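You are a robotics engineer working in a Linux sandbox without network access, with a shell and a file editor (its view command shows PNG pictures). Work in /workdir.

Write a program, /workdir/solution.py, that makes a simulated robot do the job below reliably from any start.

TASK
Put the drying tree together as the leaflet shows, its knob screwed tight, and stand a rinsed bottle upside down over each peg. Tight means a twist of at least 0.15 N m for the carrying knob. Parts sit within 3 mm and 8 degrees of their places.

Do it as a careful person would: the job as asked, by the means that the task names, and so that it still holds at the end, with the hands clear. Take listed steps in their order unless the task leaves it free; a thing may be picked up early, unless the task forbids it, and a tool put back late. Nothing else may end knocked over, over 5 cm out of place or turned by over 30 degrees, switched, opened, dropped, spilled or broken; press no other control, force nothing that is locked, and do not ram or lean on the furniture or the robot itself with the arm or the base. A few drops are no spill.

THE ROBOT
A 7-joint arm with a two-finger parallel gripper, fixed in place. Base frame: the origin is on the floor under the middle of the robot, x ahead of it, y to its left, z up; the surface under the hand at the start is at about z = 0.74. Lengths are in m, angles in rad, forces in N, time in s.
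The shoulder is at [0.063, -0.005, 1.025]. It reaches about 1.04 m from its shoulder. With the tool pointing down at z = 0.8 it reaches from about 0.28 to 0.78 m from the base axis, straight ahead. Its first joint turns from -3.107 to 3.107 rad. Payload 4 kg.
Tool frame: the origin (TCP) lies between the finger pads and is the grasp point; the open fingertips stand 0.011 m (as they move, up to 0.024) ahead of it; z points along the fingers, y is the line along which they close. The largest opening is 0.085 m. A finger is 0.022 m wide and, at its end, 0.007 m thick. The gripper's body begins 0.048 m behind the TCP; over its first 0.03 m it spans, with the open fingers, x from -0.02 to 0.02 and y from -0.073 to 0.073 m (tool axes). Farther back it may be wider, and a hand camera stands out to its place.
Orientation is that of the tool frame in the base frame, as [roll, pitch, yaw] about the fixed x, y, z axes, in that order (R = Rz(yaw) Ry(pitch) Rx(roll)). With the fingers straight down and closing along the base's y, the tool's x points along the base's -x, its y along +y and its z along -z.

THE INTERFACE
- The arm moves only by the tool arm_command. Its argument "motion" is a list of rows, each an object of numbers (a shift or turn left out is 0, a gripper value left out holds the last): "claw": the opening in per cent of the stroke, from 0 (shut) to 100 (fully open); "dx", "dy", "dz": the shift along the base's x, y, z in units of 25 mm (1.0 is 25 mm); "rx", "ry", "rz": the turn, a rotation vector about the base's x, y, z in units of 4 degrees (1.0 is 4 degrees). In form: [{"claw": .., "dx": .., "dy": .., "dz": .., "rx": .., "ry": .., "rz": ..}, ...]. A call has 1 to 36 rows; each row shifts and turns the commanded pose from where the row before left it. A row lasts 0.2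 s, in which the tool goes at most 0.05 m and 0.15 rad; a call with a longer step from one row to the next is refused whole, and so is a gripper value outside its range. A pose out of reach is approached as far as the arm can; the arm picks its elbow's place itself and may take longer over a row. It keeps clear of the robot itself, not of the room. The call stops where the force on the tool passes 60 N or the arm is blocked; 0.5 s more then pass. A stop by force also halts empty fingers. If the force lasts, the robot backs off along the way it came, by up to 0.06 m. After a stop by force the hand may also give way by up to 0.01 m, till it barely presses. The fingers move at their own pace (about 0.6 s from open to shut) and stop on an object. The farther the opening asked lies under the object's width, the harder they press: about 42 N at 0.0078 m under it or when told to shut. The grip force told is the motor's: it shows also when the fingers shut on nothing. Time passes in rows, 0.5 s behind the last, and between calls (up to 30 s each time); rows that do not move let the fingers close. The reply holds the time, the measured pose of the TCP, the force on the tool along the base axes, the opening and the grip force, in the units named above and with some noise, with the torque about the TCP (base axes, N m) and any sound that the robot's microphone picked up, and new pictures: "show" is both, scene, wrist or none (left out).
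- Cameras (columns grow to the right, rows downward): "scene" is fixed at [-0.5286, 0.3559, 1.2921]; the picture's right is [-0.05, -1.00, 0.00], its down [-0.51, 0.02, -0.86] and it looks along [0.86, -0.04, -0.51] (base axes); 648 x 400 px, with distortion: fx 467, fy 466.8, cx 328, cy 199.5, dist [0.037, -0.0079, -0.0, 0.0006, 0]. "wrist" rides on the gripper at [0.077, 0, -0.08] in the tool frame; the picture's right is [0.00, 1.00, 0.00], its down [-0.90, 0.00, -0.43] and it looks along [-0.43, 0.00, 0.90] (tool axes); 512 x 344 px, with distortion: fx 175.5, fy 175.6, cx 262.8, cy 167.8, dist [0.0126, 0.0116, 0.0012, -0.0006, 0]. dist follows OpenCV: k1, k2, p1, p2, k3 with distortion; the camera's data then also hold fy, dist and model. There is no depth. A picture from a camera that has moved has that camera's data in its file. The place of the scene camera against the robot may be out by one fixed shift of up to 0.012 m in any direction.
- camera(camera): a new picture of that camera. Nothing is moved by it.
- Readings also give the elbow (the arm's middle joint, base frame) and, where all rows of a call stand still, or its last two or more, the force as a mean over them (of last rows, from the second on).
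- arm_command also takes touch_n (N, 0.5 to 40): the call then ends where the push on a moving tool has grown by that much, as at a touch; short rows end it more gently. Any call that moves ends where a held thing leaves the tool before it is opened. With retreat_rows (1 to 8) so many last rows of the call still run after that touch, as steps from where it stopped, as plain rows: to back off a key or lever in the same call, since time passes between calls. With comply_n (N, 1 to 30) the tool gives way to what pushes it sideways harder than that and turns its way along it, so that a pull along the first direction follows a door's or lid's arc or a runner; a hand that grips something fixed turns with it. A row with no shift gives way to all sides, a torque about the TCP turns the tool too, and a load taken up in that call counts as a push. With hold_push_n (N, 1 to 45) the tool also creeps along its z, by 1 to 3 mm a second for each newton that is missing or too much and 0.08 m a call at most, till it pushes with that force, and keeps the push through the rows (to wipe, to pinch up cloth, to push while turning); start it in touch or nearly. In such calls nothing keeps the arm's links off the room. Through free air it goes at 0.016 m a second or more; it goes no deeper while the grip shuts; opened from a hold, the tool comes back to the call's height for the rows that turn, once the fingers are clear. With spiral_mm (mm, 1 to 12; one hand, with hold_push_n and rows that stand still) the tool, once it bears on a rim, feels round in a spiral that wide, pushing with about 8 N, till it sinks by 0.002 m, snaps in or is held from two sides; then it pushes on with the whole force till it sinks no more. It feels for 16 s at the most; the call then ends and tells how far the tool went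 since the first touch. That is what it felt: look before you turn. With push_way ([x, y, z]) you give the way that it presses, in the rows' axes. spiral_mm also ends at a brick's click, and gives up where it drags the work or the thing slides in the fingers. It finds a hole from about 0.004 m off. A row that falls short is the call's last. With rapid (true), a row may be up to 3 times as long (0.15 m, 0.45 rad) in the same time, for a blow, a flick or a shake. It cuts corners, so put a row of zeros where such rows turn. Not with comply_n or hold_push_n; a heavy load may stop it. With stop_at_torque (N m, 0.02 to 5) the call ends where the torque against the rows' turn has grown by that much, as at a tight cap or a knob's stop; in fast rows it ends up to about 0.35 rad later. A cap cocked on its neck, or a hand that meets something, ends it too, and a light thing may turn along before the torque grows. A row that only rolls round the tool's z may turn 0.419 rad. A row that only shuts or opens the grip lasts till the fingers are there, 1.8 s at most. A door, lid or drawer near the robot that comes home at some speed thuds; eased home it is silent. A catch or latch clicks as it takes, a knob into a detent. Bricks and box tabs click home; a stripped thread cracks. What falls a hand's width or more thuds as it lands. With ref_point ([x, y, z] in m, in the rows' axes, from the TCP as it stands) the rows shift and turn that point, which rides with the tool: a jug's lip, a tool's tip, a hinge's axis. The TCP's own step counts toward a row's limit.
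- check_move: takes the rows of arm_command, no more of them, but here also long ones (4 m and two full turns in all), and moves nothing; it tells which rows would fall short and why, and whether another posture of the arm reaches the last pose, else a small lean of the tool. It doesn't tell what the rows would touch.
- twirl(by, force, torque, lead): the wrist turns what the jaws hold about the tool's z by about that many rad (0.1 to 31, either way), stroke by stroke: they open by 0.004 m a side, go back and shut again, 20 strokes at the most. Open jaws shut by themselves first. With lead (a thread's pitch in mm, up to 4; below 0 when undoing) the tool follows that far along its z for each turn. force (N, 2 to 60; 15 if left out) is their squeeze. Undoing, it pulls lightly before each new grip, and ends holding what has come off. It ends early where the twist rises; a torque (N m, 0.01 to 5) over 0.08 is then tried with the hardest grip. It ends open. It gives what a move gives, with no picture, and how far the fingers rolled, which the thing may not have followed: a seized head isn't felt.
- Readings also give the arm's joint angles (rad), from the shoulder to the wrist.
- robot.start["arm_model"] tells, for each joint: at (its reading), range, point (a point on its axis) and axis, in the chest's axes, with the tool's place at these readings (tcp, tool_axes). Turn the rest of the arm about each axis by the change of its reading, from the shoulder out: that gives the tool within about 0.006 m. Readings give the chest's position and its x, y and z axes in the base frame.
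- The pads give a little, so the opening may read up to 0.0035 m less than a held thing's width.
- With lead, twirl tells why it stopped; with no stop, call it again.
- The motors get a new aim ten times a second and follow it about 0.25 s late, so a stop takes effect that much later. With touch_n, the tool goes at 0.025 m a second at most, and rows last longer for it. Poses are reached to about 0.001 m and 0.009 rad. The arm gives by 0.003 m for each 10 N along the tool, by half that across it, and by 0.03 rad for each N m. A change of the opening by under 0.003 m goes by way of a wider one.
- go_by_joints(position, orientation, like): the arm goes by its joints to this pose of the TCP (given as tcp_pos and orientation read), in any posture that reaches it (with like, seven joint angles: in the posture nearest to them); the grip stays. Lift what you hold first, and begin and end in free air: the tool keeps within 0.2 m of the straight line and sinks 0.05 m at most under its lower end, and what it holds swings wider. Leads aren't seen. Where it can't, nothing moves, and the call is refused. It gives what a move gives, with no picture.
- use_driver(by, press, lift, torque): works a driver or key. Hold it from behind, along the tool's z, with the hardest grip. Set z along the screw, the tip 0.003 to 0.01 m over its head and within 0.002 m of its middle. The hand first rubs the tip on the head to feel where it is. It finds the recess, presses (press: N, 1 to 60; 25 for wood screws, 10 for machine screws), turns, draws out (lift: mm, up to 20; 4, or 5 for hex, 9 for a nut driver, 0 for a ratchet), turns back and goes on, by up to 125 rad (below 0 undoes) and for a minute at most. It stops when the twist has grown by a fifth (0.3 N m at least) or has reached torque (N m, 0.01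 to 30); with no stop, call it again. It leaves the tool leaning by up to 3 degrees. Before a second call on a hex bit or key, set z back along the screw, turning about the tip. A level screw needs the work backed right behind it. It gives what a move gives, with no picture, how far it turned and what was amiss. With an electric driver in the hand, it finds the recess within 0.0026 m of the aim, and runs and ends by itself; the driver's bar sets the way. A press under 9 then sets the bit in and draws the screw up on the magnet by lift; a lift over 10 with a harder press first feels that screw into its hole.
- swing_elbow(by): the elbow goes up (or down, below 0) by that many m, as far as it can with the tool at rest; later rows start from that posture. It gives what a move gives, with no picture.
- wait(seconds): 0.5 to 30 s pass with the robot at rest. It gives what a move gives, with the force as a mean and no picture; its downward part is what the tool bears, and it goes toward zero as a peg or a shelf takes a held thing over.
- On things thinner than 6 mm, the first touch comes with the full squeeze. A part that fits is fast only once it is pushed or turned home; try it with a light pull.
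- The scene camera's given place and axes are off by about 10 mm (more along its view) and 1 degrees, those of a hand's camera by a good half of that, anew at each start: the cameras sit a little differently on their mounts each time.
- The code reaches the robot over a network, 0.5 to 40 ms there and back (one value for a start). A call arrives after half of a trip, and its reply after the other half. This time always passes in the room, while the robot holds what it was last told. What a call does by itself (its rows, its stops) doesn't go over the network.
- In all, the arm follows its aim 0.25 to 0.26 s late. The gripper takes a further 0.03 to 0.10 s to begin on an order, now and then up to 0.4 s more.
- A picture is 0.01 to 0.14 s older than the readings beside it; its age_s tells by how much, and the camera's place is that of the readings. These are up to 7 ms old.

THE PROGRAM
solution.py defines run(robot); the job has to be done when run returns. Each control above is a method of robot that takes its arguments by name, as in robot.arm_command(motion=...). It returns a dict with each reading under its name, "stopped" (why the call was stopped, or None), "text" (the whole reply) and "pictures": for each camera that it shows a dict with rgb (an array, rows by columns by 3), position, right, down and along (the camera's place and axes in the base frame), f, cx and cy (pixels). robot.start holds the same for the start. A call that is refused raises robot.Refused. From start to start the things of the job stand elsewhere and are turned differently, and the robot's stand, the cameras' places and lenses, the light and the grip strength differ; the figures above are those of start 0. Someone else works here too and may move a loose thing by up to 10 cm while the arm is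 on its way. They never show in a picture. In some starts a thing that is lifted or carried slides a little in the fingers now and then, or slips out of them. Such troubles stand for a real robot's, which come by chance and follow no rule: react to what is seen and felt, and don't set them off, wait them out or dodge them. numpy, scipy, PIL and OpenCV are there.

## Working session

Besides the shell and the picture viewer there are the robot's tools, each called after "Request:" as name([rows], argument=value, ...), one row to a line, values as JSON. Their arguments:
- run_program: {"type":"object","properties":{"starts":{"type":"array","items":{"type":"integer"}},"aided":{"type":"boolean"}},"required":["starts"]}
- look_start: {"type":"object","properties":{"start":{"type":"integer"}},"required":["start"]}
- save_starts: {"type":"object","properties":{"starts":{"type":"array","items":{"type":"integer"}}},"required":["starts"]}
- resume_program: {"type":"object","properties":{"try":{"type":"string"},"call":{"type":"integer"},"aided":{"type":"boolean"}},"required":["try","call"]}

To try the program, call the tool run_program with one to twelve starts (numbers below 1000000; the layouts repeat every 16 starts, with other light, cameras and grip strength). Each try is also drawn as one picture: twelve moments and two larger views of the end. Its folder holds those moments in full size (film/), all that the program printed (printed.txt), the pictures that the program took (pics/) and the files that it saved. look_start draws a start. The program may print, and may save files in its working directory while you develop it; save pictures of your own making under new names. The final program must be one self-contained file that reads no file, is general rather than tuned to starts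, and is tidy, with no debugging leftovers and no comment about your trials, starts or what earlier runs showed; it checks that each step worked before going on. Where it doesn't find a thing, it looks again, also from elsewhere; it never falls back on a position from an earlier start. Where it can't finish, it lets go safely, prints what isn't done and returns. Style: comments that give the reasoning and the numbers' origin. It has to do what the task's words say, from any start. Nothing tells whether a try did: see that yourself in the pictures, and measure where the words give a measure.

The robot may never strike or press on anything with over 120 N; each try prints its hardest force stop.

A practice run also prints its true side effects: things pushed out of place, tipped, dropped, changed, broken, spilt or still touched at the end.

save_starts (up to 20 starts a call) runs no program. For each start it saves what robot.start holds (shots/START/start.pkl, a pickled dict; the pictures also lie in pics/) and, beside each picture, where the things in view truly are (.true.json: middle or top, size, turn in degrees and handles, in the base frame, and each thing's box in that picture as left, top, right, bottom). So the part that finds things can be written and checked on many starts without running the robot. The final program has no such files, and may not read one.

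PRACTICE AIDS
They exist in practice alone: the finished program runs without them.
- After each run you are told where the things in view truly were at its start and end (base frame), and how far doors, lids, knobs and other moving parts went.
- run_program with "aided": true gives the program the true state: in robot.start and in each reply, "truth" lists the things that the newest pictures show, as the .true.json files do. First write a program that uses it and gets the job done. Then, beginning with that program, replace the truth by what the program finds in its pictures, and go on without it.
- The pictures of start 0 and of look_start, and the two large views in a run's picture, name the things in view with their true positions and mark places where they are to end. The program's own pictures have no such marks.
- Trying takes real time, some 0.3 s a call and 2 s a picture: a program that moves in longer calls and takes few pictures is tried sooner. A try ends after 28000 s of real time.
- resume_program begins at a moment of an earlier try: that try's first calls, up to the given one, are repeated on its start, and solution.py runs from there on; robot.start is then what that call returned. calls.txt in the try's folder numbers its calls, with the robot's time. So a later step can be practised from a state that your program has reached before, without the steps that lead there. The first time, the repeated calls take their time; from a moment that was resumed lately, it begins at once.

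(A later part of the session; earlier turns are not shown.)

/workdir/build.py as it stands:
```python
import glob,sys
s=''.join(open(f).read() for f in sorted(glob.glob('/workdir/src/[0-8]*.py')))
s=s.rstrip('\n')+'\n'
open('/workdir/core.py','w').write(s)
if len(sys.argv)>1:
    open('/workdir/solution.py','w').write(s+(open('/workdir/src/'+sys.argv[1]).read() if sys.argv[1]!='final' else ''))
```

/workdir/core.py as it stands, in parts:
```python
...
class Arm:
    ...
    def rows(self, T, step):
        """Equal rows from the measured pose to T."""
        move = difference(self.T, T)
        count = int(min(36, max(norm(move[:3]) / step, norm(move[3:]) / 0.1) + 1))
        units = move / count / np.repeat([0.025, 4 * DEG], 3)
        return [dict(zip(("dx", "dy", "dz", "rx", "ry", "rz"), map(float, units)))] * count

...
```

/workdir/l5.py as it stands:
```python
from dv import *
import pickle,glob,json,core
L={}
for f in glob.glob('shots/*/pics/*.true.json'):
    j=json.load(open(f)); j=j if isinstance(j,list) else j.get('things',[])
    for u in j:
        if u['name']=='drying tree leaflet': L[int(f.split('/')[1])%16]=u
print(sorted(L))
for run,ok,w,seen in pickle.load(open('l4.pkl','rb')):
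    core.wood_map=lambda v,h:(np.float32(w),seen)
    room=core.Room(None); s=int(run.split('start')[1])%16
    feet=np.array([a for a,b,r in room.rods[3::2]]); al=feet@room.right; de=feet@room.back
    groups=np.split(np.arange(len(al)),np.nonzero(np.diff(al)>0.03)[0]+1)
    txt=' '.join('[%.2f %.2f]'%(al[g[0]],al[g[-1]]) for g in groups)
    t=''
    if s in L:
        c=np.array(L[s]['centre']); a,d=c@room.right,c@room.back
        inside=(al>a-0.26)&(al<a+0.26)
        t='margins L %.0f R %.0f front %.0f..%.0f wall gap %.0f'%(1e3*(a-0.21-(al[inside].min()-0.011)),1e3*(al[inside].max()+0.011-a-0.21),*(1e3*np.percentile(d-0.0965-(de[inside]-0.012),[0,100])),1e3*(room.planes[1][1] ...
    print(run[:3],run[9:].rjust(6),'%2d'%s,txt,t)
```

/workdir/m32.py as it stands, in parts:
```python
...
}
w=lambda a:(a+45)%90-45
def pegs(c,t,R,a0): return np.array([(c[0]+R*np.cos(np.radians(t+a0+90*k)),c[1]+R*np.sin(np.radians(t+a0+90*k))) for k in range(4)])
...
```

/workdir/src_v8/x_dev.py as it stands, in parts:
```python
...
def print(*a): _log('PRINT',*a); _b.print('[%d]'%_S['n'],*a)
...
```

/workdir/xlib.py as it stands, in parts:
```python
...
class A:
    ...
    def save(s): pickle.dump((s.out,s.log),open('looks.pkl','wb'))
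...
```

```bash
cd /workdir && python3 l5.py | grep margins | sed 's/.*margins L \([-0-9]*\) R \([-0-9]*\).*/\1 \2/' | sort -n | head -3; cp -r src src_v9 && python3 build.py final && python3 lint.py; awk 'length>100' solution.py; wc -l solution.py; diff runs/032_start28084/solution.py solution.py; python3 -c "print([(s,s%16) for s in (40008,41017,42026,43035,44004,45012,46013,47007,48003,49007,50012,51014)])"
```

```text
4 38
5 37
6 36
undefined []
2068 lines
2068 solution.py
694a695,701
> def abruptness(depths):
>     """How sharply the number of cells changes with their depth. It is counted
>     by the mm, and smoothed over a little more than one cell."""
>     counts = np.histogram(depths, 3600, (-1.8, 1.8))[0].astype(float)
>     return np.sum(gaussian_filter1d(counts, 6, order=1) ** 2)
> 
> 
706c713,714
<         # The bench is narrowest from front to back.
---
>         # The longest straight edges run along the bench, even if only part of it
>         # has been seen; so the wood begins and ends most abruptly across it.
708c716
<         self.back = heading(min(angles, key=lambda a: np.ptp(top @ heading(a))))
---
>         self.back = max(map(heading, angles), key=lambda way: abruptness(top @ way))
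715c723,724
<         self.planes = [(-UP, -TABLE), (self.back, np.percentile(depth, 99.8)),
---
>         wall = np.percentile(depth, 99.8)
>         self.planes = [(-UP, -TABLE), (self.back, wall),
717c726,727
<         # How far back each 20 mm strip of the top is free. Dips narrower than
---
>         # How far back each 20 mm strip of the top is free. Wood near the wall
>         # tells nothing, since some shows behind a leaflet. Dips narrower than
721c731
<         np.maximum.at(free, strips, depth)
---
>         np.maximum.at(free, strips, np.where(depth < wall - 0.04, depth, self.front))
732c742
<         for strip in np.nonzero(free < self.planes[1][1] - 0.08)[0]:
---
>         for strip in np.nonzero(free < wall - 0.08)[0]:
[(40008, 8), (41017, 9), (42026, 10), (43035, 11), (44004, 4), (45012, 4), (46013, 13), (47007, 15), (48003, 3), (49007, 15), (50012, 12), (51014, 6)]
```

Request:
run_program(starts=[40008,41017,42026,43035,44004,45012,46013,47007,48003,49009,50012,51014])

```text
start 40008: the program ran to its end; ended at 966 s after 420 calls; force stops 0; side effects: none; picture: runs/033_start40008/film.png
truly, at the start (base frame, m): drip dish middle [0.317, 0.395, 0.821], turned -44.0 degrees; large peg star middle [0.189, 0.76, 0.771], turned -44.0 degrees; spacer sleeve middle [0.489, 0.332, 0.775], turned 81.0 degrees; small peg star middle [0.335, 0.661, 0.771], turned -19.0 degrees; rinsed bottle middle [0.041, 0.633, 0.764], turned -49.0 degrees; rinsed bottle middle [0.08, 0.587, 0.764], turned -49.0 degrees; rinsed bottle middle [0.119, 0.542, 0.764], turned -49.0 degrees; rinsed bottle middle [0.158, 0.496, 0.764], turned -49.0 degrees; rinsed bottle middle [0.408, 0.235, 0.764], turned -45.0 degrees; rinsed bottle middle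 [0.451, 0.192, 0.764], turned -45.0 degrees; rinsed bottle middle [0.493, 0.15, 0.764], turned -45.0 degrees; rinsed bottle middle [0.536, 0.108, 0.764], turned -45.0 degrees; carrying knob middle [0.4, 0.526, 0.774], turned 133.0 degrees; bottle tray middle [0.472, 0.171, 0.747], turned -45.0 degrees; bottle tray middle [0.099, 0.565, 0.747], turned -49.0 degrees; drying tree leaflet middle [0.703, 0.342, 0.873], turned -44.0 degrees
truly, at the end (base frame, m): drip dish middle [0.317, 0.395, 0.821], turned -44.0 degrees; large peg star middle [0.317, 0.395, 0.793], turned -45.0 degrees; small peg star middle [0.318, 0.395, 0.893], turned -45.0 degrees; rinsed bottle middle [0.319, 0.482, 0.825], turned -123.0 degrees; rinsed bottle middle [0.318, 0.31, 0.825], turned 3.0 degrees; rinsed bottle middle [0.404, 0.395, 0.825], turned 38.0 degrees; rinsed bottle middle [0.231, 0.394, 0.825], turned -129.0 degrees; rinsed bottle middle [0.349, 0.365, 0.925], turned 19.0 degrees; rinsed bottle middle [0.287, 0.426, 0.925], turned -129.0 degrees; rinsed bottle middle [0.288, 0.364, 0.925], turned 6.0 degrees; rinsed bottle middle [0.35, 0.426, 0.925], turned -19.0 degrees; carrying knob middle [0.317, 0.395, 0.921], turned 64.0 degrees; bottle tray middle [0.472, 0.171, 0.747], turned -45.0 degrees
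Trouble: the bottle does not show in the fingers as it should
The tree and its bottles are up.

start 41017: the program ran to its end; ended at 945 s after 383 calls; force stops 0; side effects: none; picture: runs/033_start41017/film.png
truly, at the start (base frame, m): drip dish middle [0.372, 0.28, 0.821], turned -44.0 degrees; large peg star middle [0.274, 0.641, 0.771], turned -147.0 degrees; spacer sleeve middle [0.53, 0.438, 0.775], turned -129.0 degrees; small peg star middle [0.447, 0.516, 0.771], turned -122.0 degrees; rinsed bottle middle [0.074, 0.543, 0.764], turned -44.0 degrees; rinsed bottle middle [0.117, 0.501, 0.764], turned -44.0 degrees; rinsed bottle middle [0.16, 0.46, 0.764], turned -44.0 degrees; rinsed bottle middle [0.203, 0.418, 0.764], turned -44.0 degrees; rinsed bottle middle [0.486, 0.092, 0.764], turned -38.0 degrees; rinsed bottle middle [0.533, 0.054, 0.764], turned -38.0 degrees; rinsed bottle middle [0.58, 0.017, 0.764], turned -38.0 degrees; rinsed bottle middle [0.627, -0.02, 0.764], turned -38.0 degrees; carrying knob middle [0.541, 0.217, 0.774], turned -52.0 degrees; drying tree leaflet middle [0.739, 0.237, 0.873], turned -45.0 degrees; bottle tray middle [0.557, 0.036, 0.747], turned -38.0 degrees
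truly, at the end (base frame, m): drip dish middle [0.372, 0.28, 0.821], turned -44.0 degrees; large peg star middle [0.372, 0.28, 0.793], turned 137.0 degrees; spacer sleeve middle [0.372, 0.279, 0.827], turned -134.0 degrees; small peg star middle [0.372, 0.28, 0.893], turned -134.0 degrees; rinsed bottle middle [0.286, 0.276, 0.825], turned -121.0 degrees; rinsed bottle middle [0.375, 0.193, 0.825], turned 15.0 degrees; rinsed bottle middle [0.403, 0.31, 0.925], turned -15.0 degrees; rinsed bottle middle [0.402, 0.249, 0.925], turned 21.0 degrees; rinsed bottle middle [0.34, 0.311, 0.925], turned -118.0 degrees; rinsed bottle middle [0.342, 0.247, 0.925], turned 15.0 degrees; rinsed bottle middle [0.37, 0.365, 0.825], turned -119.0 degrees; rinsed bottle middle [0.458, 0.282, 0.825], turned 33.0 degrees; carrying knob middle [0.372, 0.28, 0.921], turned -56.0 degrees; drying tree leaflet middle [0.739, 0.237, 0.873], turned -45.0 degrees
The tree and its bottles are up.

start 42026: the program ran to its end; ended at 883 s after 378 calls; force stops 0; side effects: none; picture: runs/033_start42026/film.png
truly, at the start (base frame, m): drip dish middle [0.315, 0.343, 0.821], turned -44.0 degrees; large peg star middle [0.172, 0.751, 0.771], turned 124.0 degrees; spacer sleeve middle [0.59, -0.035, 0.775], turned -145.0 degrees; small peg star middle [0.309, 0.628, 0.771], turned -53.0 degrees; rinsed bottle middle [-0.01, 0.641, 0.764], turned -56.0 degrees; rinsed bottle middle [0.024, 0.591, 0.764], turned -56.0 degrees; rinsed bottle middle [0.057, 0.542, 0.764], turned -56.0 degrees; rinsed bottle middle [0.091, 0.492, 0.764], turned -56.0 degrees; rinsed bottle middle [0.409, 0.182, 0.764], turned -45.0 degrees; rinsed bottle middle [0.451, 0.14,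 0.764], turned -45.0 degrees; rinsed bottle middle [0.493, 0.098, 0.764], turned -45.0 degrees; rinsed bottle middle [0.536, 0.055, 0.764], turned -45.0 degrees; carrying knob middle [0.443, 0.484, 0.774], turned -91.0 degrees; drying tree leaflet middle [0.669, 0.308, 0.873], turned -45.0 degrees; bottle tray middle [0.472, 0.119, 0.747], turned -45.0 degrees
truly, at the end (base frame, m): drip dish middle [0.314, 0.343, 0.821], turned -44.0 degrees; large peg star middle [0.314, 0.344, 0.793], turned 137.0 degrees; spacer sleeve middle [0.314, 0.343, 0.827], turned -134.0 degrees; small peg star middle [0.314, 0.343, 0.893], turned -43.0 degrees; rinsed bottle middle [0.311, 0.43, 0.825], turned -116.0 degrees; rinsed bottle middle [0.317, 0.26, 0.825], turned 11.0 degrees; rinsed bottle middle [0.399, 0.347, 0.825], turned 31.0 degrees; rinsed bottle middle [0.228, 0.342, 0.825], turned -132.0 degrees; rinsed bottle middle [0.344, 0.314, 0.925], turned 16.0 degrees; rinsed bottle middle [0.282, 0.373, 0.925], turned -143.0 degrees; rinsed bottle middle [0.284, 0.313, 0.925], turned 1.0 degrees; rinsed bottle middle [0.344, 0.376, 0.925], turned -13.0 degrees; carrying knob middle [0.314, 0.343, 0.921], turned -148.0 degrees; drying tree leaflet middle [0.669, 0.308, 0.873], turned -45.0 degrees; bottle tray middle [0.472, 0.119, 0.747], turned -45.0 degrees
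The tree and its bottles are up.

start 43035: the program ran to its end; ended at 948 s after 375 calls; force stops 0; side effects: none; picture: runs/033_start43035/film.png
truly, at the start (base frame, m): drip dish middle [0.431, 0.361, 0.821], turned -44.0 degrees; large peg star middle [0.326, 0.759, 0.771], turned 163.0 degrees; spacer sleeve middle [0.584, 0.443, 0.775], turned 26.0 degrees; small peg star middle [0.502, 0.604, 0.771], turned -127.0 degrees; rinsed bottle middle [0.124, 0.631, 0.764], turned -36.0 degrees; rinsed bottle middle [0.173, 0.596, 0.764], turned -36.0 degrees; rinsed bottle middle [0.222, 0.561, 0.764], turned -36.0 degrees; rinsed bottle middle [0.27, 0.526, 0.764], turned -36.0 degrees; rinsed bottle middle [0.545, 0.155, 0.764], turned -44.0 degrees; rinsed bottle middle [0.588, 0.114, 0.764], turned -44.0 degrees; rinsed bottle middle [0.631, 0.072, 0.764], turned -44.0 degrees; rinsed bottle middle [0.674, 0.03, 0.764], turned -44.0 degrees; carrying knob middle [0.708, 0.162, 0.774], turned 43.0 degrees; bottle tray middle [0.197, 0.578, 0.747], turned -36.0 degrees
truly, at the end (base frame, m): drip dish middle [0.431, 0.361, 0.821], turned -44.0 degrees; large peg star middle [0.431, 0.362, 0.793], turned 47.0 degrees; spacer sleeve middle [0.431, 0.361, 0.827], turned 47.0 degrees; small peg star middle [0.431, 0.361, 0.893], turned -133.0 degrees; rinsed bottle middle [0.344, 0.359, 0.825], turned -111.0 degrees; rinsed bottle middle [0.433, 0.276, 0.825], turned 19.0 degrees; rinsed bottle middle [0.464, 0.331, 0.925], turned 24.0 degrees; rinsed bottle middle [0.398, 0.39, 0.925], turned -97.0 degrees; rinsed bottle middle [0.461, 0.393, 0.925], turned -20.0 degrees; rinsed bottle middle [0.401, 0.33, 0.925], turned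 10.0 degrees; rinsed bottle middle [0.427, 0.447, 0.825], turned -109.0 degrees; carrying knob middle [0.431, 0.361, 0.921], turned 76.0 degrees; bottle tray middle [0.197, 0.578, 0.747], turned -36.0 degrees
The tree and its bottles are up.

start 44004: the program ran to its end; ended at 940 s after 382 calls; force stops 0; side effects: none; picture: runs/033_start44004/film.png
truly, at the start (base frame, m): drip dish middle [0.4, 0.373, 0.821], turned -45.0 degrees; large peg star middle [0.289, 0.784, 0.771], turned -26.0 degrees; spacer sleeve middle [0.54, 0.507, 0.775], turned 125.0 degrees; small peg star middle [0.485, 0.629, 0.771], turned -2.0 degrees; rinsed bottle middle [0.114, 0.638, 0.764], turned -55.0 degrees; rinsed bottle middle [0.148, 0.589, 0.764], turned -55.0 degrees; rinsed bottle middle [0.183, 0.539, 0.764], turned -55.0 degrees; rinsed bottle middle [0.217, 0.49, 0.764], turned -55.0 degrees; rinsed bottle middle [0.528, 0.254, 0.764], turned -49.0 degrees; rinsed bottle middle [0.567, 0.208, 0.764], turned -49.0 degrees; rinsed bottle middle [0.607, 0.163, 0.764], turned -49.0 degrees; rinsed bottle middle [0.646, 0.117, 0.764], turned -49.0 degrees; carrying knob middle [0.744, 0.1, 0.774], turned -139.0 degrees; bottle tray middle [0.166, 0.564, 0.747], turned -55.0 degrees
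truly, at the end (base frame, m): drip dish middle [0.4, 0.373, 0.821], turned -45.0 degrees; large peg star middle [0.4, 0.373, 0.793], turned -44.0 degrees; spacer sleeve middle [0.401, 0.373, 0.827], turned 135.0 degrees; small peg star middle [0.401, 0.373, 0.893], turned -45.0 degrees; rinsed bottle middle [0.398, 0.458, 0.825], turned -128.0 degrees; rinsed bottle middle [0.485, 0.374, 0.825], turned 36.0 degrees; rinsed bottle middle [0.432, 0.403, 0.925], turned -75.0 degrees; rinsed bottle middle [0.432, 0.341, 0.925], turned 18.0 degrees; rinsed bottle middle [0.369, 0.405, 0.925], turned -113.0 degrees; rinsed bottle middle [0.369, 0.343, 0.925], turned -12.0 degrees; rinsed bottle middle [0.314, 0.372, 0.825], turned -122.0 degrees; rinsed bottle middle [0.399, 0.286, 0.825], turned 23.0 degrees; carrying knob middle [0.4, 0.373, 0.921], turned 176.0 degrees; bottle tray middle [0.166, 0.564, 0.747], turned -55.0 degrees
Trouble: the large peg star is no longer where it was
The tree and its bottles are up.

start 45012: the program ran to its end; ended at 1245 s after 545 calls; force stops 0; side effects: none; picture: runs/033_start45012/film.png
truly, at the start (base frame, m): drip dish middle [0.4, 0.373, 0.821], turned -45.0 degrees; large peg star middle [0.289, 0.784, 0.771], turned -26.0 degrees; spacer sleeve middle [0.54, 0.507, 0.775], turned 125.0 degrees; small peg star middle [0.485, 0.629, 0.771], turned -2.0 degrees; rinsed bottle middle [0.114, 0.638, 0.764], turned -55.0 degrees; rinsed bottle middle [0.148, 0.589, 0.764], turned -55.0 degrees; rinsed bottle middle [0.183, 0.539, 0.764], turned -55.0 degrees; rinsed bottle middle [0.217, 0.49, 0.764], turned -55.0 degrees; rinsed bottle middle [0.528, 0.254, 0.764], turned -49.0 degrees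; rinsed bottle middle [0.567, 0.208, 0.764], turned -49.0 degrees; rinsed bottle middle [0.607, 0.163, 0.764], turned -49.0 degrees; rinsed bottle middle [0.646, 0.117, 0.764], turned -49.0 degrees; carrying knob middle [0.744, 0.1, 0.774], turned -139.0 degrees; bottle tray middle [0.587, 0.186, 0.747], turned -49.0 degrees; drying tree leaflet middle [0.761, 0.349, 0.873], turned -43.0 degrees
truly, at the end (base frame, m): drip dish middle [0.4, 0.373, 0.821], turned -45.0 degrees; large peg star middle [0.401, 0.372, 0.793], turned -135.0 degrees; spacer sleeve middle [0.401, 0.373, 0.827], turned 134.0 degrees; small peg star middle [0.401, 0.373, 0.893], turned -45.0 degrees; rinsed bottle middle [0.4, 0.459, 0.825], turned -143.0 degrees; rinsed bottle middle [0.485, 0.374, 0.825], turned 40.0 degrees; rinsed bottle middle [0.431, 0.405, 0.925], turned -59.0 degrees; rinsed bottle middle [0.431, 0.343, 0.925], turned 10.0 degrees; rinsed bottle middle [0.369, 0.405, 0.925], turned -114.0 degrees; rinsed bottle middle [0.369, 0.342, 0.925], turned -9.0 degrees; rinsed bottle middle [0.314, 0.374, 0.825], turned -141.0 degrees; rinsed bottle middle [0.402, 0.287, 0.825], turned 5.0 degrees; carrying knob middle [0.4, 0.373, 0.921], turned -85.0 degrees; bottle tray middle [0.586, 0.186, 0.747], turned -49.0 degrees
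Trouble: the bottle does not show in the fingers as it should
Trouble: the bottle does not show in the fingers as it should
Trouble: the bottle is no longer where it was
The tree and its bottles are up.

start 46013: the program ran to its end; ended at 923 s after 376 calls; force stops 0; side effects: none; picture: runs/033_start46013/film.png
truly, at the start (base frame, m): drip dish middle [0.398, -0.033, 0.821], turned -90.0 degrees; large peg star middle [0.583, 0.294, 0.771], turned -46.0 degrees; spacer sleeve middle [0.504, -0.185, 0.775], turned -172.0 degrees; small peg star middle [0.611, 0.038, 0.771], turned 13.0 degrees; rinsed bottle middle [0.347, 0.383, 0.764], turned -90.0 degrees; rinsed bottle middle [0.348, 0.323, 0.764], turned -90.0 degrees; rinsed bottle middle [0.348, 0.263, 0.764], turned -90.0 degrees; rinsed bottle middle [0.349, 0.203, 0.764], turned -90.0 degrees; rinsed bottle middle [0.368, -0.21, 0.764], turned -90.0 degrees; rinsed bottle middle [0.368, -0.27, 0.764], turned -90.0 degrees; rinsed bottle middle [0.368, -0.33, 0.764], turned -90.0 degrees; rinsed bottle middle [0.368, -0.39, 0.764], turned -90.0 degrees; carrying knob middle [0.488, -0.36, 0.774], turned 62.0 degrees; bottle tray middle [0.348, 0.293, 0.747], turned -90.0 degrees
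truly, at the end (base frame, m): drip dish middle [0.399, -0.034, 0.821], turned -91.0 degrees; large peg star middle [0.399, -0.034, 0.793], turned -90.0 degrees; spacer sleeve middle [0.399, -0.034, 0.827], turned 180.0 degrees; small peg star middle [0.399, -0.034, 0.893], turned -1.0 degrees; rinsed bottle middle [0.339, 0.026, 0.825], turned -175.0 degrees; rinsed bottle middle [0.339, -0.093, 0.825], turned -7.0 degrees; rinsed bottle middle [0.355, -0.032, 0.925], turned -15.0 degrees; rinsed bottle middle [0.397, 0.011, 0.925], turned -150.0 degrees; rinsed bottle middle [0.399, -0.078, 0.925], turned -32.0 degrees; rinsed bottle middle [0.443, -0.034, 0.925], turned 155.0 degrees; rinsed bottle middle [0.46, 0.027, 0.825], turned 180.0 degrees; rinsed bottle middle [0.459, -0.095, 0.825], turned -18.0 degrees; carrying knob middle [0.399, -0.034, 0.921], turned 98.0 degrees; bottle tray middle [0.348, 0.292, 0.747], turned -90.0 degrees
The tree and its bottles are up.

start 47007: the program ran to its end; ended at 911 s after 380 calls; force stops 0; side effects: none; picture: runs/033_start47007/film.png
truly, at the start (base frame, m): drip dish middle [0.403, -0.131, 0.821], turned -86.0 degrees; large peg star middle [0.624, 0.26, 0.771], turned -76.0 degrees; spacer sleeve middle [0.488, -0.352, 0.775], turned 72.0 degrees; small peg star middle [0.625, 0.065, 0.771], turned -180.0 degrees; rinsed bottle middle [0.422, 0.249, 0.764], turned -88.0 degrees; rinsed bottle middle [0.424, 0.189, 0.764], turned -88.0 degrees; rinsed bottle middle [0.426, 0.129, 0.764], turned -88.0 degrees; rinsed bottle middle [0.428, 0.069, 0.764], turned -88.0 degrees; rinsed bottle middle [0.368, -0.31, 0.764], turned -90.0 degrees; rinsed bottle middle [0.368,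 -0.37, 0.764], turned -90.0 degrees; rinsed bottle middle [0.368, -0.43, 0.764], turned -90.0 degrees; rinsed bottle middle [0.368, -0.49, 0.764], turned -90.0 degrees; carrying knob middle [0.322, -0.594, 0.774], turned 170.0 degrees; bottle tray middle [0.368, -0.4, 0.747], turned -90.0 degrees
truly, at the end (base frame, m): drip dish middle [0.403, -0.131, 0.821], turned -86.0 degrees; large peg star middle [0.403, -0.131, 0.793], turned -85.0 degrees; spacer sleeve middle [0.403, -0.131, 0.827], turned 94.0 degrees; small peg star middle [0.403, -0.132, 0.893], turned -175.0 degrees; rinsed bottle middle [0.349, -0.195, 0.825], turned -30.0 degrees; rinsed bottle middle [0.359, -0.135, 0.925], turned -23.0 degrees; rinsed bottle middle [0.407, -0.175, 0.925], turned -18.0 degrees; rinsed bottle middle [0.4, -0.088, 0.925], turned -159.0 degrees; rinsed bottle middle [0.447, -0.129, 0.925], turned 154.0 degrees; rinsed bottle middle [0.458, -0.067, 0.825], turned 162.0 degrees; rinsed bottle middle [0.337, -0.077, 0.825], turned 155.0 degrees; rinsed bottle middle [0.468, -0.186, 0.825], turned -10.0 degrees; carrying knob middle [0.403, -0.131, 0.921], turned 131.0 degrees; bottle tray middle [0.368, -0.4, 0.747], turned -90.0 degrees
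The tree and its bottles are up.

start 48003: the program ran to its end; ended at 1054 s after 410 calls; force stops 0; side effects: none; picture: runs/033_start48003/film.png
truly, at the start (base frame, m): drip dish middle [0.302, 0.338, 0.821], turned -44.0 degrees; large peg star middle [0.225, 0.753, 0.771], turned 129.0 degrees; spacer sleeve middle [0.475, 0.295, 0.775], turned -66.0 degrees; small peg star middle [0.377, 0.608, 0.771], turned -82.0 degrees; rinsed bottle middle [0.042, 0.59, 0.764], turned -46.0 degrees; rinsed bottle middle [0.084, 0.547, 0.764], turned -46.0 degrees; rinsed bottle middle [0.125, 0.503, 0.764], turned -46.0 degrees; rinsed bottle middle [0.167, 0.46, 0.764], turned -46.0 degrees; rinsed bottle middle [0.434, 0.193, 0.764], turned -47.0 degrees; rinsed bottle middle [0.474, 0.149, 0.764], turned -47.0 degrees; rinsed bottle middle [0.515, 0.105, 0.764], turned -47.0 degrees; rinsed bottle middle [0.556, 0.061, 0.764], turned -47.0 degrees; carrying knob middle [0.425, 0.48, 0.774], turned -155.0 degrees; bottle tray middle [0.104, 0.525, 0.747], turned -46.0 degrees; strainer cup middle [-0.184, 0.742, 0.771], turned -45.0 degrees; tap spigot middle [-0.138, 0.788, 0.774], turned -45.0 degrees
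truly, at the end (base frame, m): drip dish middle [0.302, 0.338, 0.821], turned -44.0 degrees; large peg star middle [0.302, 0.339, 0.793], turned 46.0 degrees; spacer sleeve middle [0.301, 0.338, 0.827], turned -45.0 degrees; small peg star middle [0.301, 0.338, 0.893], turned -135.0 degrees; rinsed bottle middle [0.3, 0.426, 0.825], turned -105.0 degrees; rinsed bottle middle [0.301, 0.255, 0.825], turned 15.0 degrees; rinsed bottle middle [0.332, 0.368, 0.925], turned 69.0 degrees; rinsed bottle middle [0.332, 0.308, 0.925], turned 7.0 degrees; rinsed bottle middle [0.27, 0.37, 0.925], turned -144.0 degrees; rinsed bottle middle [0.269, 0.307, 0.925], turned -2.0 degrees; rinsed bottle middle [0.216, 0.338, 0.825], turned -127.0 degrees; carrying knob middle [0.302, 0.338, 0.921], turned -175.0 degrees; bottle tray middle [0.105, 0.525, 0.747], turned -46.0 degrees
Trouble: the fingers did not close on the large peg star
The tree and its bottles are up.

start 49009: the program ran to its end; ended at 1296 s after 558 calls; force stops 0; side effects: none; picture: runs/033_start49009/film.png
truly, at the start (base frame, m): drip dish middle [0.443, 0.279, 0.821], turned -51.0 degrees; large peg star middle [0.283, 0.683, 0.771], turned -132.0 degrees; spacer sleeve middle [0.67, 0.18, 0.775], turned 142.0 degrees; small peg star middle [0.429, 0.576, 0.771], turned -131.0 degrees; rinsed bottle middle [0.128, 0.565, 0.764], turned -44.0 degrees; rinsed bottle middle [0.171, 0.524, 0.764], turned -44.0 degrees; rinsed bottle middle [0.215, 0.483, 0.764], turned -44.0 degrees; rinsed bottle middle [0.258, 0.441, 0.764], turned -44.0 degrees; rinsed bottle middle [0.55, 0.101, 0.764], turned -44.0 degrees; rinsed bottle middle [0.593, 0.059, 0.764], turned -44.0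 degrees; rinsed bottle middle [0.636, 0.017, 0.764], turned -44.0 degrees; rinsed bottle middle [0.679, -0.025, 0.764], turned -44.0 degrees; carrying knob middle [0.756, 0.052, 0.774], turned 53.0 degrees; bottle tray middle [0.193, 0.503, 0.747], turned -44.0 degrees; strainer cup middle [-0.042, 0.672, 0.771], turned -45.0 degrees; tap spigot middle [0.004, 0.718, 0.774], turned -45.0 degrees
truly, at the end (base frame, m): drip dish middle [0.443, 0.278, 0.821], turned -51.0 degrees; large peg star middle [0.443, 0.278, 0.793], turned -141.0 degrees; spacer sleeve middle [0.444, 0.278, 0.827], turned 129.0 degrees; small peg star middle [0.443, 0.279, 0.893], turned -141.0 degrees; rinsed bottle middle [0.357, 0.287, 0.825], turned -117.0 degrees; rinsed bottle middle [0.435, 0.193, 0.825], turned -16.0 degrees; rinsed bottle middle [0.407, 0.251, 0.925], turned -99.0 degrees; rinsed bottle middle [0.416, 0.313, 0.925], turned -125.0 degrees; rinsed bottle middle [0.471, 0.245, 0.925], turned 25.0 degrees; rinsed bottle middle [0.478, 0.306, 0.925], turned -11.0 degrees; rinsed bottle middle [0.453, 0.362, 0.825], turned -120.0 degrees; carrying knob middle [0.443, 0.278, 0.921], turned 64.0 degrees; bottle tray middle [0.193, 0.504, 0.747], turned -44.0 degrees; strainer cup middle [-0.042, 0.672, 0.771], turned -45.0 degrees; tap spigot middle [0.004, 0.718, 0.774], turned -45.0 degrees
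The tree and its bottles are up.

start 50012: the program ran to its end; ended at 950 s after 385 calls; force stops 0; side effects: none; picture: runs/033_start50012/film.png
truly, at the start (base frame, m): drip dish middle [0.382, 0.29, 0.821], turned -45.0 degrees; large peg star middle [0.257, 0.674, 0.771], turned -51.0 degrees; spacer sleeve middle [0.594, 0.15, 0.775], turned 141.0 degrees; small peg star middle [0.406, 0.576, 0.771], turned 126.0 degrees; rinsed bottle middle [0.097, 0.526, 0.764], turned -54.0 degrees; rinsed bottle middle [0.132, 0.478, 0.764], turned -54.0 degrees; rinsed bottle middle [0.168, 0.429, 0.764], turned -54.0 degrees; rinsed bottle middle [0.203, 0.381, 0.764], turned -54.0 degrees; rinsed bottle middle [0.476, 0.114, 0.764], turned -49.0 degrees; rinsed bottle middle [0.515, 0.069, 0.764], turned -49.0 degrees; rinsed bottle middle [0.555, 0.024, 0.764], turned -49.0 degrees; rinsed bottle middle [0.594, -0.022, 0.764], turned -49.0 degrees; carrying knob middle [0.356, 0.11, 0.774], turned 151.0 degrees; bottle tray middle [0.535, 0.046, 0.747], turned -49.0 degrees; drying tree leaflet middle [0.739, 0.237, 0.873], turned -45.0 degrees
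truly, at the end (base frame, m): drip dish middle [0.382, 0.29, 0.821], turned -45.0 degrees; large peg star middle [0.382, 0.289, 0.793], turned -44.0 degrees; spacer sleeve middle [0.382, 0.29, 0.827], turned 134.0 degrees; small peg star middle [0.382, 0.289, 0.893], turned 135.0 degrees; rinsed bottle middle [0.297, 0.287, 0.825], turned -135.0 degrees; rinsed bottle middle [0.384, 0.203, 0.825], turned 45.0 degrees; rinsed bottle middle [0.351, 0.259, 0.925], turned 33.0 degrees; rinsed bottle middle [0.351, 0.319, 0.925], turned -113.0 degrees; rinsed bottle middle [0.413, 0.26, 0.925], turned 6.0 degrees; rinsed bottle middle [0.413, 0.321, 0.925], turned -14.0 degrees; rinsed bottle middle [0.381, 0.374, 0.825], turned -143.0 degrees; rinsed bottle middle [0.468, 0.292, 0.825], turned 32.0 degrees; carrying knob middle [0.382, 0.29, 0.921], turned 176.0 degrees; bottle tray middle [0.535, 0.046, 0.747], turned -49.0 degrees
Trouble: the small peg star is no longer where it was
The tree and its bottles are up.

start 51014: the program ran to its end; ended at 905 s after 379 calls; force stops 0; side effects: none; picture: runs/033_start51014/film.png
truly, at the start (base frame, m): drip dish middle [0.346, 0.467, 0.821], turned -45.0 degrees; large peg star middle [0.294, 0.777, 0.771], turned -96.0 degrees; spacer sleeve middle [0.504, 0.39, 0.775], turned 72.0 degrees; small peg star middle [0.468, 0.651, 0.771], turned -64.0 degrees; rinsed bottle middle [0.064, 0.708, 0.764], turned -58.0 degrees; rinsed bottle middle [0.095, 0.657, 0.764], turned -58.0 degrees; rinsed bottle middle [0.127, 0.606, 0.764], turned -58.0 degrees; rinsed bottle middle [0.158, 0.555, 0.764], turned -58.0 degrees; rinsed bottle middle [0.431, 0.29, 0.764], turned -44.0 degrees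; rinsed bottle middle [0.474, 0.248, 0.764], turned -44.0 degrees; rinsed bottle middle [0.517, 0.207, 0.764], turned -44.0 degrees; rinsed bottle middle [0.56, 0.165, 0.764], turned -44.0 degrees; carrying knob middle [0.656, 0.088, 0.774], turned -161.0 degrees; bottle tray middle [0.495, 0.228, 0.747], turned -44.0 degrees; drying tree leaflet middle [0.704, 0.414, 0.873], turned -45.0 degrees
truly, at the end (base frame, m): drip dish middle [0.347, 0.467, 0.821], turned -45.0 degrees; large peg star middle [0.346, 0.466, 0.793], turned -45.0 degrees; spacer sleeve middle [0.346, 0.466, 0.827], turned 45.0 degrees; small peg star middle [0.347, 0.466, 0.893], turned -45.0 degrees; rinsed bottle middle [0.347, 0.382, 0.825], turned -14.0 degrees; rinsed bottle middle [0.345, 0.553, 0.825], turned -116.0 degrees; rinsed bottle middle [0.43, 0.468, 0.825], turned 36.0 degrees; rinsed bottle middle [0.261, 0.466, 0.825], turned -113.0 degrees; rinsed bottle middle [0.378, 0.436, 0.925], turned 21.0 degrees; rinsed bottle middle [0.317, 0.497, 0.925], turned -115.0 degrees; rinsed bottle middle [0.316, 0.435, 0.925], turned 0.0 degrees; rinsed bottle middle [0.377, 0.496, 0.925], turned -44.0 degrees; carrying knob middle [0.347, 0.467, 0.921], turned -93.0 degrees; bottle tray middle [0.496, 0.227, 0.747], turned -44.0 degrees; drying tree leaflet middle [0.704, 0.414, 0.873], turned -45.0 degrees
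The tree and its bottles are up.
```

```bash
cd /workdir && cat > fin.py <<'EOF'
# for each try: last scene frame and the three last wrist pictures taken over the tree
import sys,glob,json,numpy as np
from PIL import Image,ImageDraw
run=sys.argv[1]; rows=[]
for s in sys.argv[2:]:
    d=f'runs/{run}_start{s}'
    P=sorted(glob.glob(d+'/pics/*_wrist.png'),key=lambda f:int(f.split('/')[-1].split('_')[0]))[-4:-1]
    ims=[Image.open(sorted(glob.glob(d+'/film/*.png'))[-1]).convert('RGB').resize((550,344))]+[Image.open(p).convert('RGB').crop((76,0,436,344)) for p in P]
    W=Image.new('RGB',(550+360*3,344)); x=0
    for m in ims: W.paste(m,(x,0)); x+=m.size[0]
    ImageDraw.Draw(W).text((4,4),s,fill=(255,255,0)); rows.append(np.array(W))
Image.fromarray(np.vstack(rows)).save('v_fin.png')
EOF
python3 fin.py 033 43035 48003 49009 40008
```

```text
(no output)
```

View /workdir/v_fin.png

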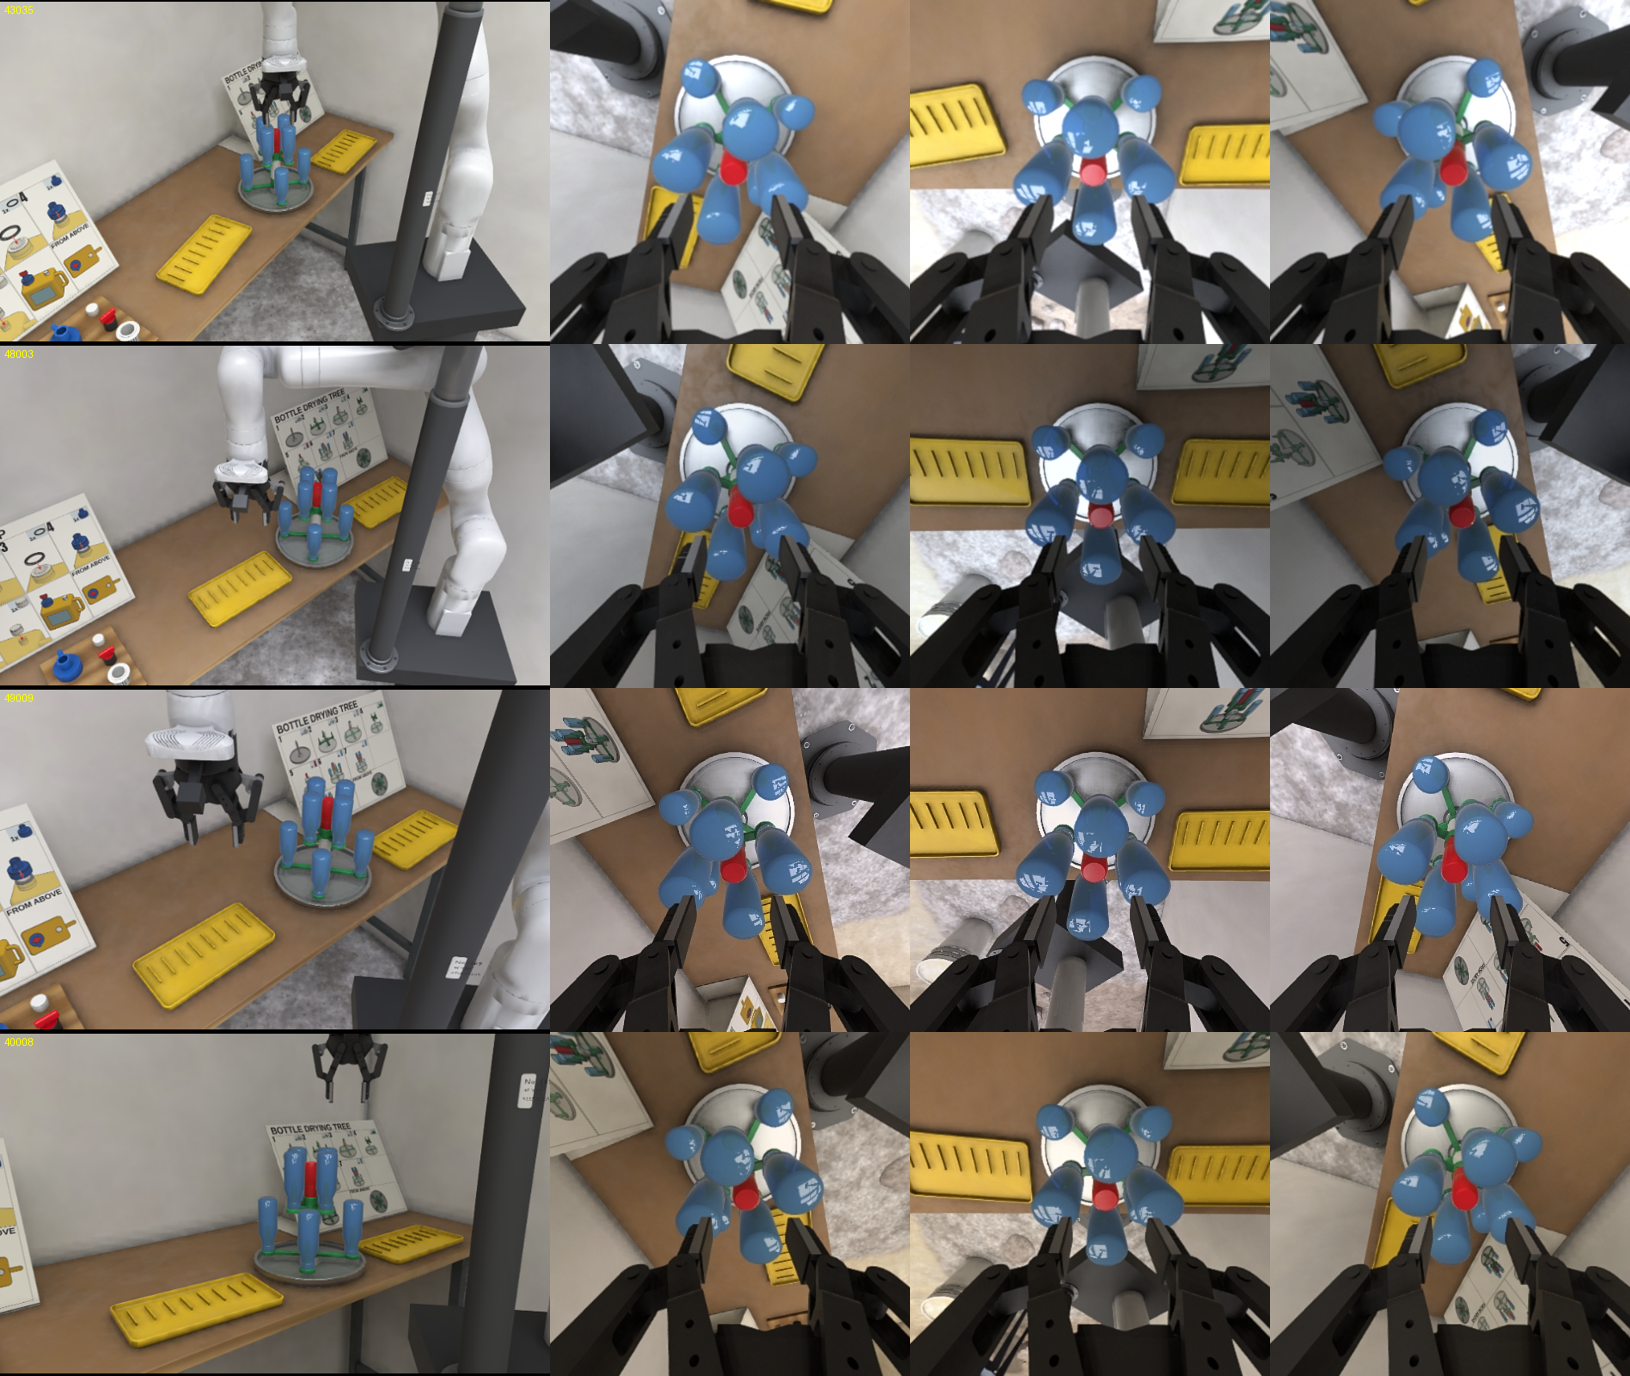

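View /workdir/runs/033_start45012/film.png

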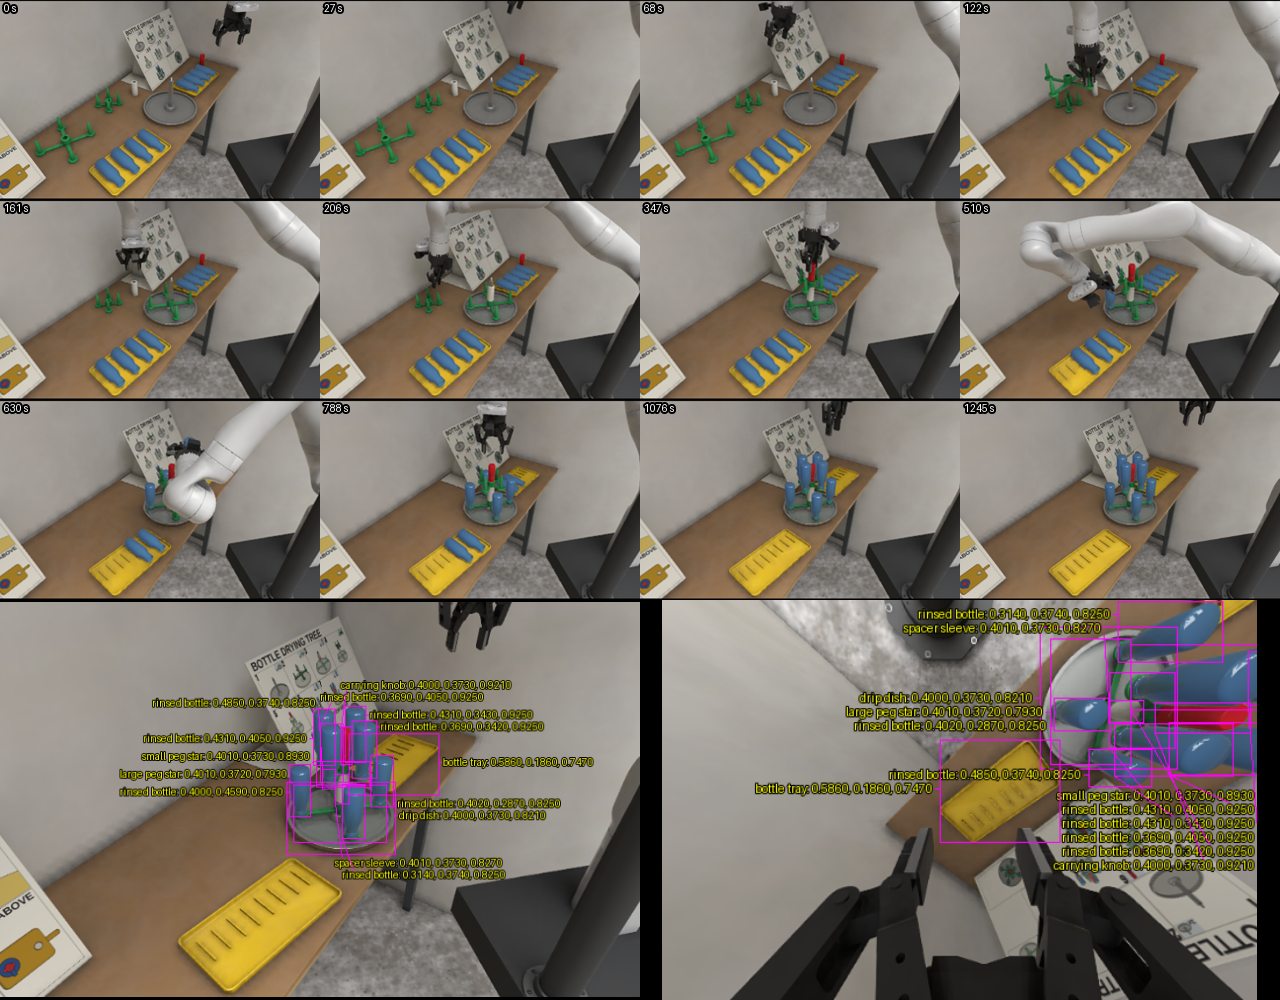

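```bash
cd /workdir && python3 - <<'EOF'
s=open('m32.py').read()
i=s.index('D={'); j=s.index('w=lambda')
D='''D={
40008:[(317,395,-44),(317,395,-45),None,(318,395,-45),(317,395),[(319,482),(318,310),(404,395),(231,394)],[(349,365),(287,426),(288,364),(350,426)]],
41017:[(372,280,-44),(372,280,137),(372,279,-134),(372,280,-134),(372,280),[(286,276),(375,193),(370,365),(458,282)],[(403,310),(402,249),(340,311),(342,247)]],
42026:[(314,343,-44),(314,344,137),(314,343,-134),(314,343,-43),(314,343),[(311,430),(317,260),(399,347),(228,342)],[(344,314),(282,373),(284,313),(344,376)]],
43035:[(431,361,-44),(431,362,47),(431,361,47),(431,361,-133),(431,361),[(344,359),(433,276),(427,447)],[(464,331),(398,390),(461,393),(401,330)]],
44004:[(400,373,-45),(400,373,-44),(401,373,135),(401,373,-45),(400,373),[(398,458),(485,374),(314,372),(399,286)],[(432,403),(432,341),(369,405),(369,343)]],
45012:[(400,373,-45),(401,372,-135),(401,373,134),(401,373,-45),(400,373),[(400,459),(485,374),(314,374),(402,287)],[(431,405),(431,343),(369,405),(369,342)]],
46013:[(399,-34,-91),(399,-34,-90),(399,-34,180),(399,-34,-1),(399,-34),[(339,26),(339,-93),(460,27),(459,-95)],[(355,-32),(397,11),(399,-78),(443,-34)]],
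47007:[(403,-131,-86),(403,-131,-85),(403,-131,94),(403,-132,-175),(403,-131),[(349,-195),(458,-67),(337,-77),(468,-186)],[(359,-135),(407,-175),(400,-88),(447,-129)]],
48003:[(302,338,-44),(302,339,46),(301,338,-45),(301,338,-135),(302,338),[(300,426),(301,255),(216,338)],[(332,368),(332,308),(270,370),(269,307)]],
49009:[(443,278,-51),(443,278,-141),(444,278,129),(443,279,-141),(443,278),[(357,287),(435,193),(453,362)],[(407,251),(416,313),(471,245),(478,306)]],
50012:[(382,290,-45),(382,289,-44),(382,290,134),(382,289,135),(382,290),[(297,287),(384,203),(381,374),(468,292)],[(351,259),(351,319),(413,260),(413,321)]],
51014:[(347,467,-45),(346,466,-45),(346,466,45),(347,466,-45),(347,467),[(347,382),(345,553),(430,468),(261,466)],[(378,436),(317,497),(316,435),(377,496)]],
}
'''
open('m33.py','w').write(s[:i]+D+s[j:])
EOF
python3 m33.py
cat > sheet.py <<'EOF'
import sys,glob,numpy as np
from PIL import Image,ImageDraw
d,a,b=sys.argv[1],int(sys.argv[2]),int(sys.argv[3]); k=float(sys.argv[4]) if len(sys.argv)>4 else 0.5
P=sorted(glob.glob(f'runs/{d}/pics/*_wrist.png'),key=lambda f:int(f.split('/')[-1].split('_')[0]))[a:b]
w,h=int(512*k),int(344*k); n=1600//w
W=Image.new('RGB',(w*n,h*((len(P)+n-1)//n)))
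for i,p in enumerate(P):
    m=Image.open(p).convert('RGB').resize((w,h)); ImageDraw.Draw(m).text((3,3),'%d #%s'%(a+i,p.split('/')[-1].split('_')[0]),fill=(255,255,0)); W.paste(m,(w*(i%n),h*(i//n)))
W.save(sys.argv[5] if len(sys.argv)>5 else 'v_sheet.png')
EOF
ls runs/033_start45012/pics/*wrist.png | wc -l; python3 sheet.py 033_start45012 42 112 0.39 v_s1.png;  python3 sheet.py 033_start48003 14 26 0.52 v_s2.png
```

```text
40008 ['0.0/-1', 'hidden', '1.0/-1'] knob 0.0 to own peg [2.2 1.4 1.  1.  1.1 0.2 1.1 0.9] max to nominal 3.6
41017 ['0.0/1', '1.0/0', '0.0/0'] knob 0.0 to own peg [1.  1.1 1.4 1.  1.7 1.7 0.6 1.5] max to nominal 2.5
42026 ['1.0/1', '0.0/0', '0.0/1'] knob 0.0 to own peg [0.1 1.9 0.9 1.  2.4 0.2 2.2 0.8] max to nominal 3.3
43035 ['1.0/1', '0.0/1', '0.0/1'] knob 0.0 to own peg [1.1 1.  1.4 0.8 1.3 0.2 1.2] max to nominal 2.5
44004 ['0.0/1', '1.0/0', '1.0/0'] knob 0.0 to own peg [1.1 1.1 0.5 2.7 1.1 0.9 1.3 1.4] max to nominal 2.2
45012 ['1.4/0', '1.0/-1', '1.0/0'] knob 0.0 to own peg [1.4 2.8 2.2 1.4 1.4 1.6 1.3 0.9] max to nominal 2.0
46013 ['0.0/1', '0.0/1', '0.0/0'] knob 0.0 to own peg [1.1 2.  0.3 0.8 1.2 2.9 0.8 0.8] max to nominal 2.9
47007 ['0.0/1', '0.0/0', '1.0/1'] knob 0.0 to own peg [2.3 1.9 1.3 0.9 0.9 0.8 0.9 0.9] max to nominal 2.7
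48003 ['1.0/0', '1.0/-1', '1.0/-1'] knob 0.0 to own peg [1.1 3.2 0.5 1.1 1.1 0.9 0.9] max to nominal 3.9
49009 ['0.0/0', '1.0/0', '1.0/0'] knob 0.0 to own peg [0.5 1.1 1.8 1.8 0.7 0.4 1.1] max to nominal 1.9
50012 ['1.0/1', '0.0/-1', '1.0/0'] knob 0.0 to own peg [1.1 0.5 1.1 1.5 1.1 1.1 2.1 0.9] max to nominal 3.2
51014 ['1.4/0', '1.4/0', '1.0/0'] knob 0.0 to own peg [2.2 1.4 2.8 1.  1.1 1.1 0.2 1.6] max to nominal 3.2
145
```

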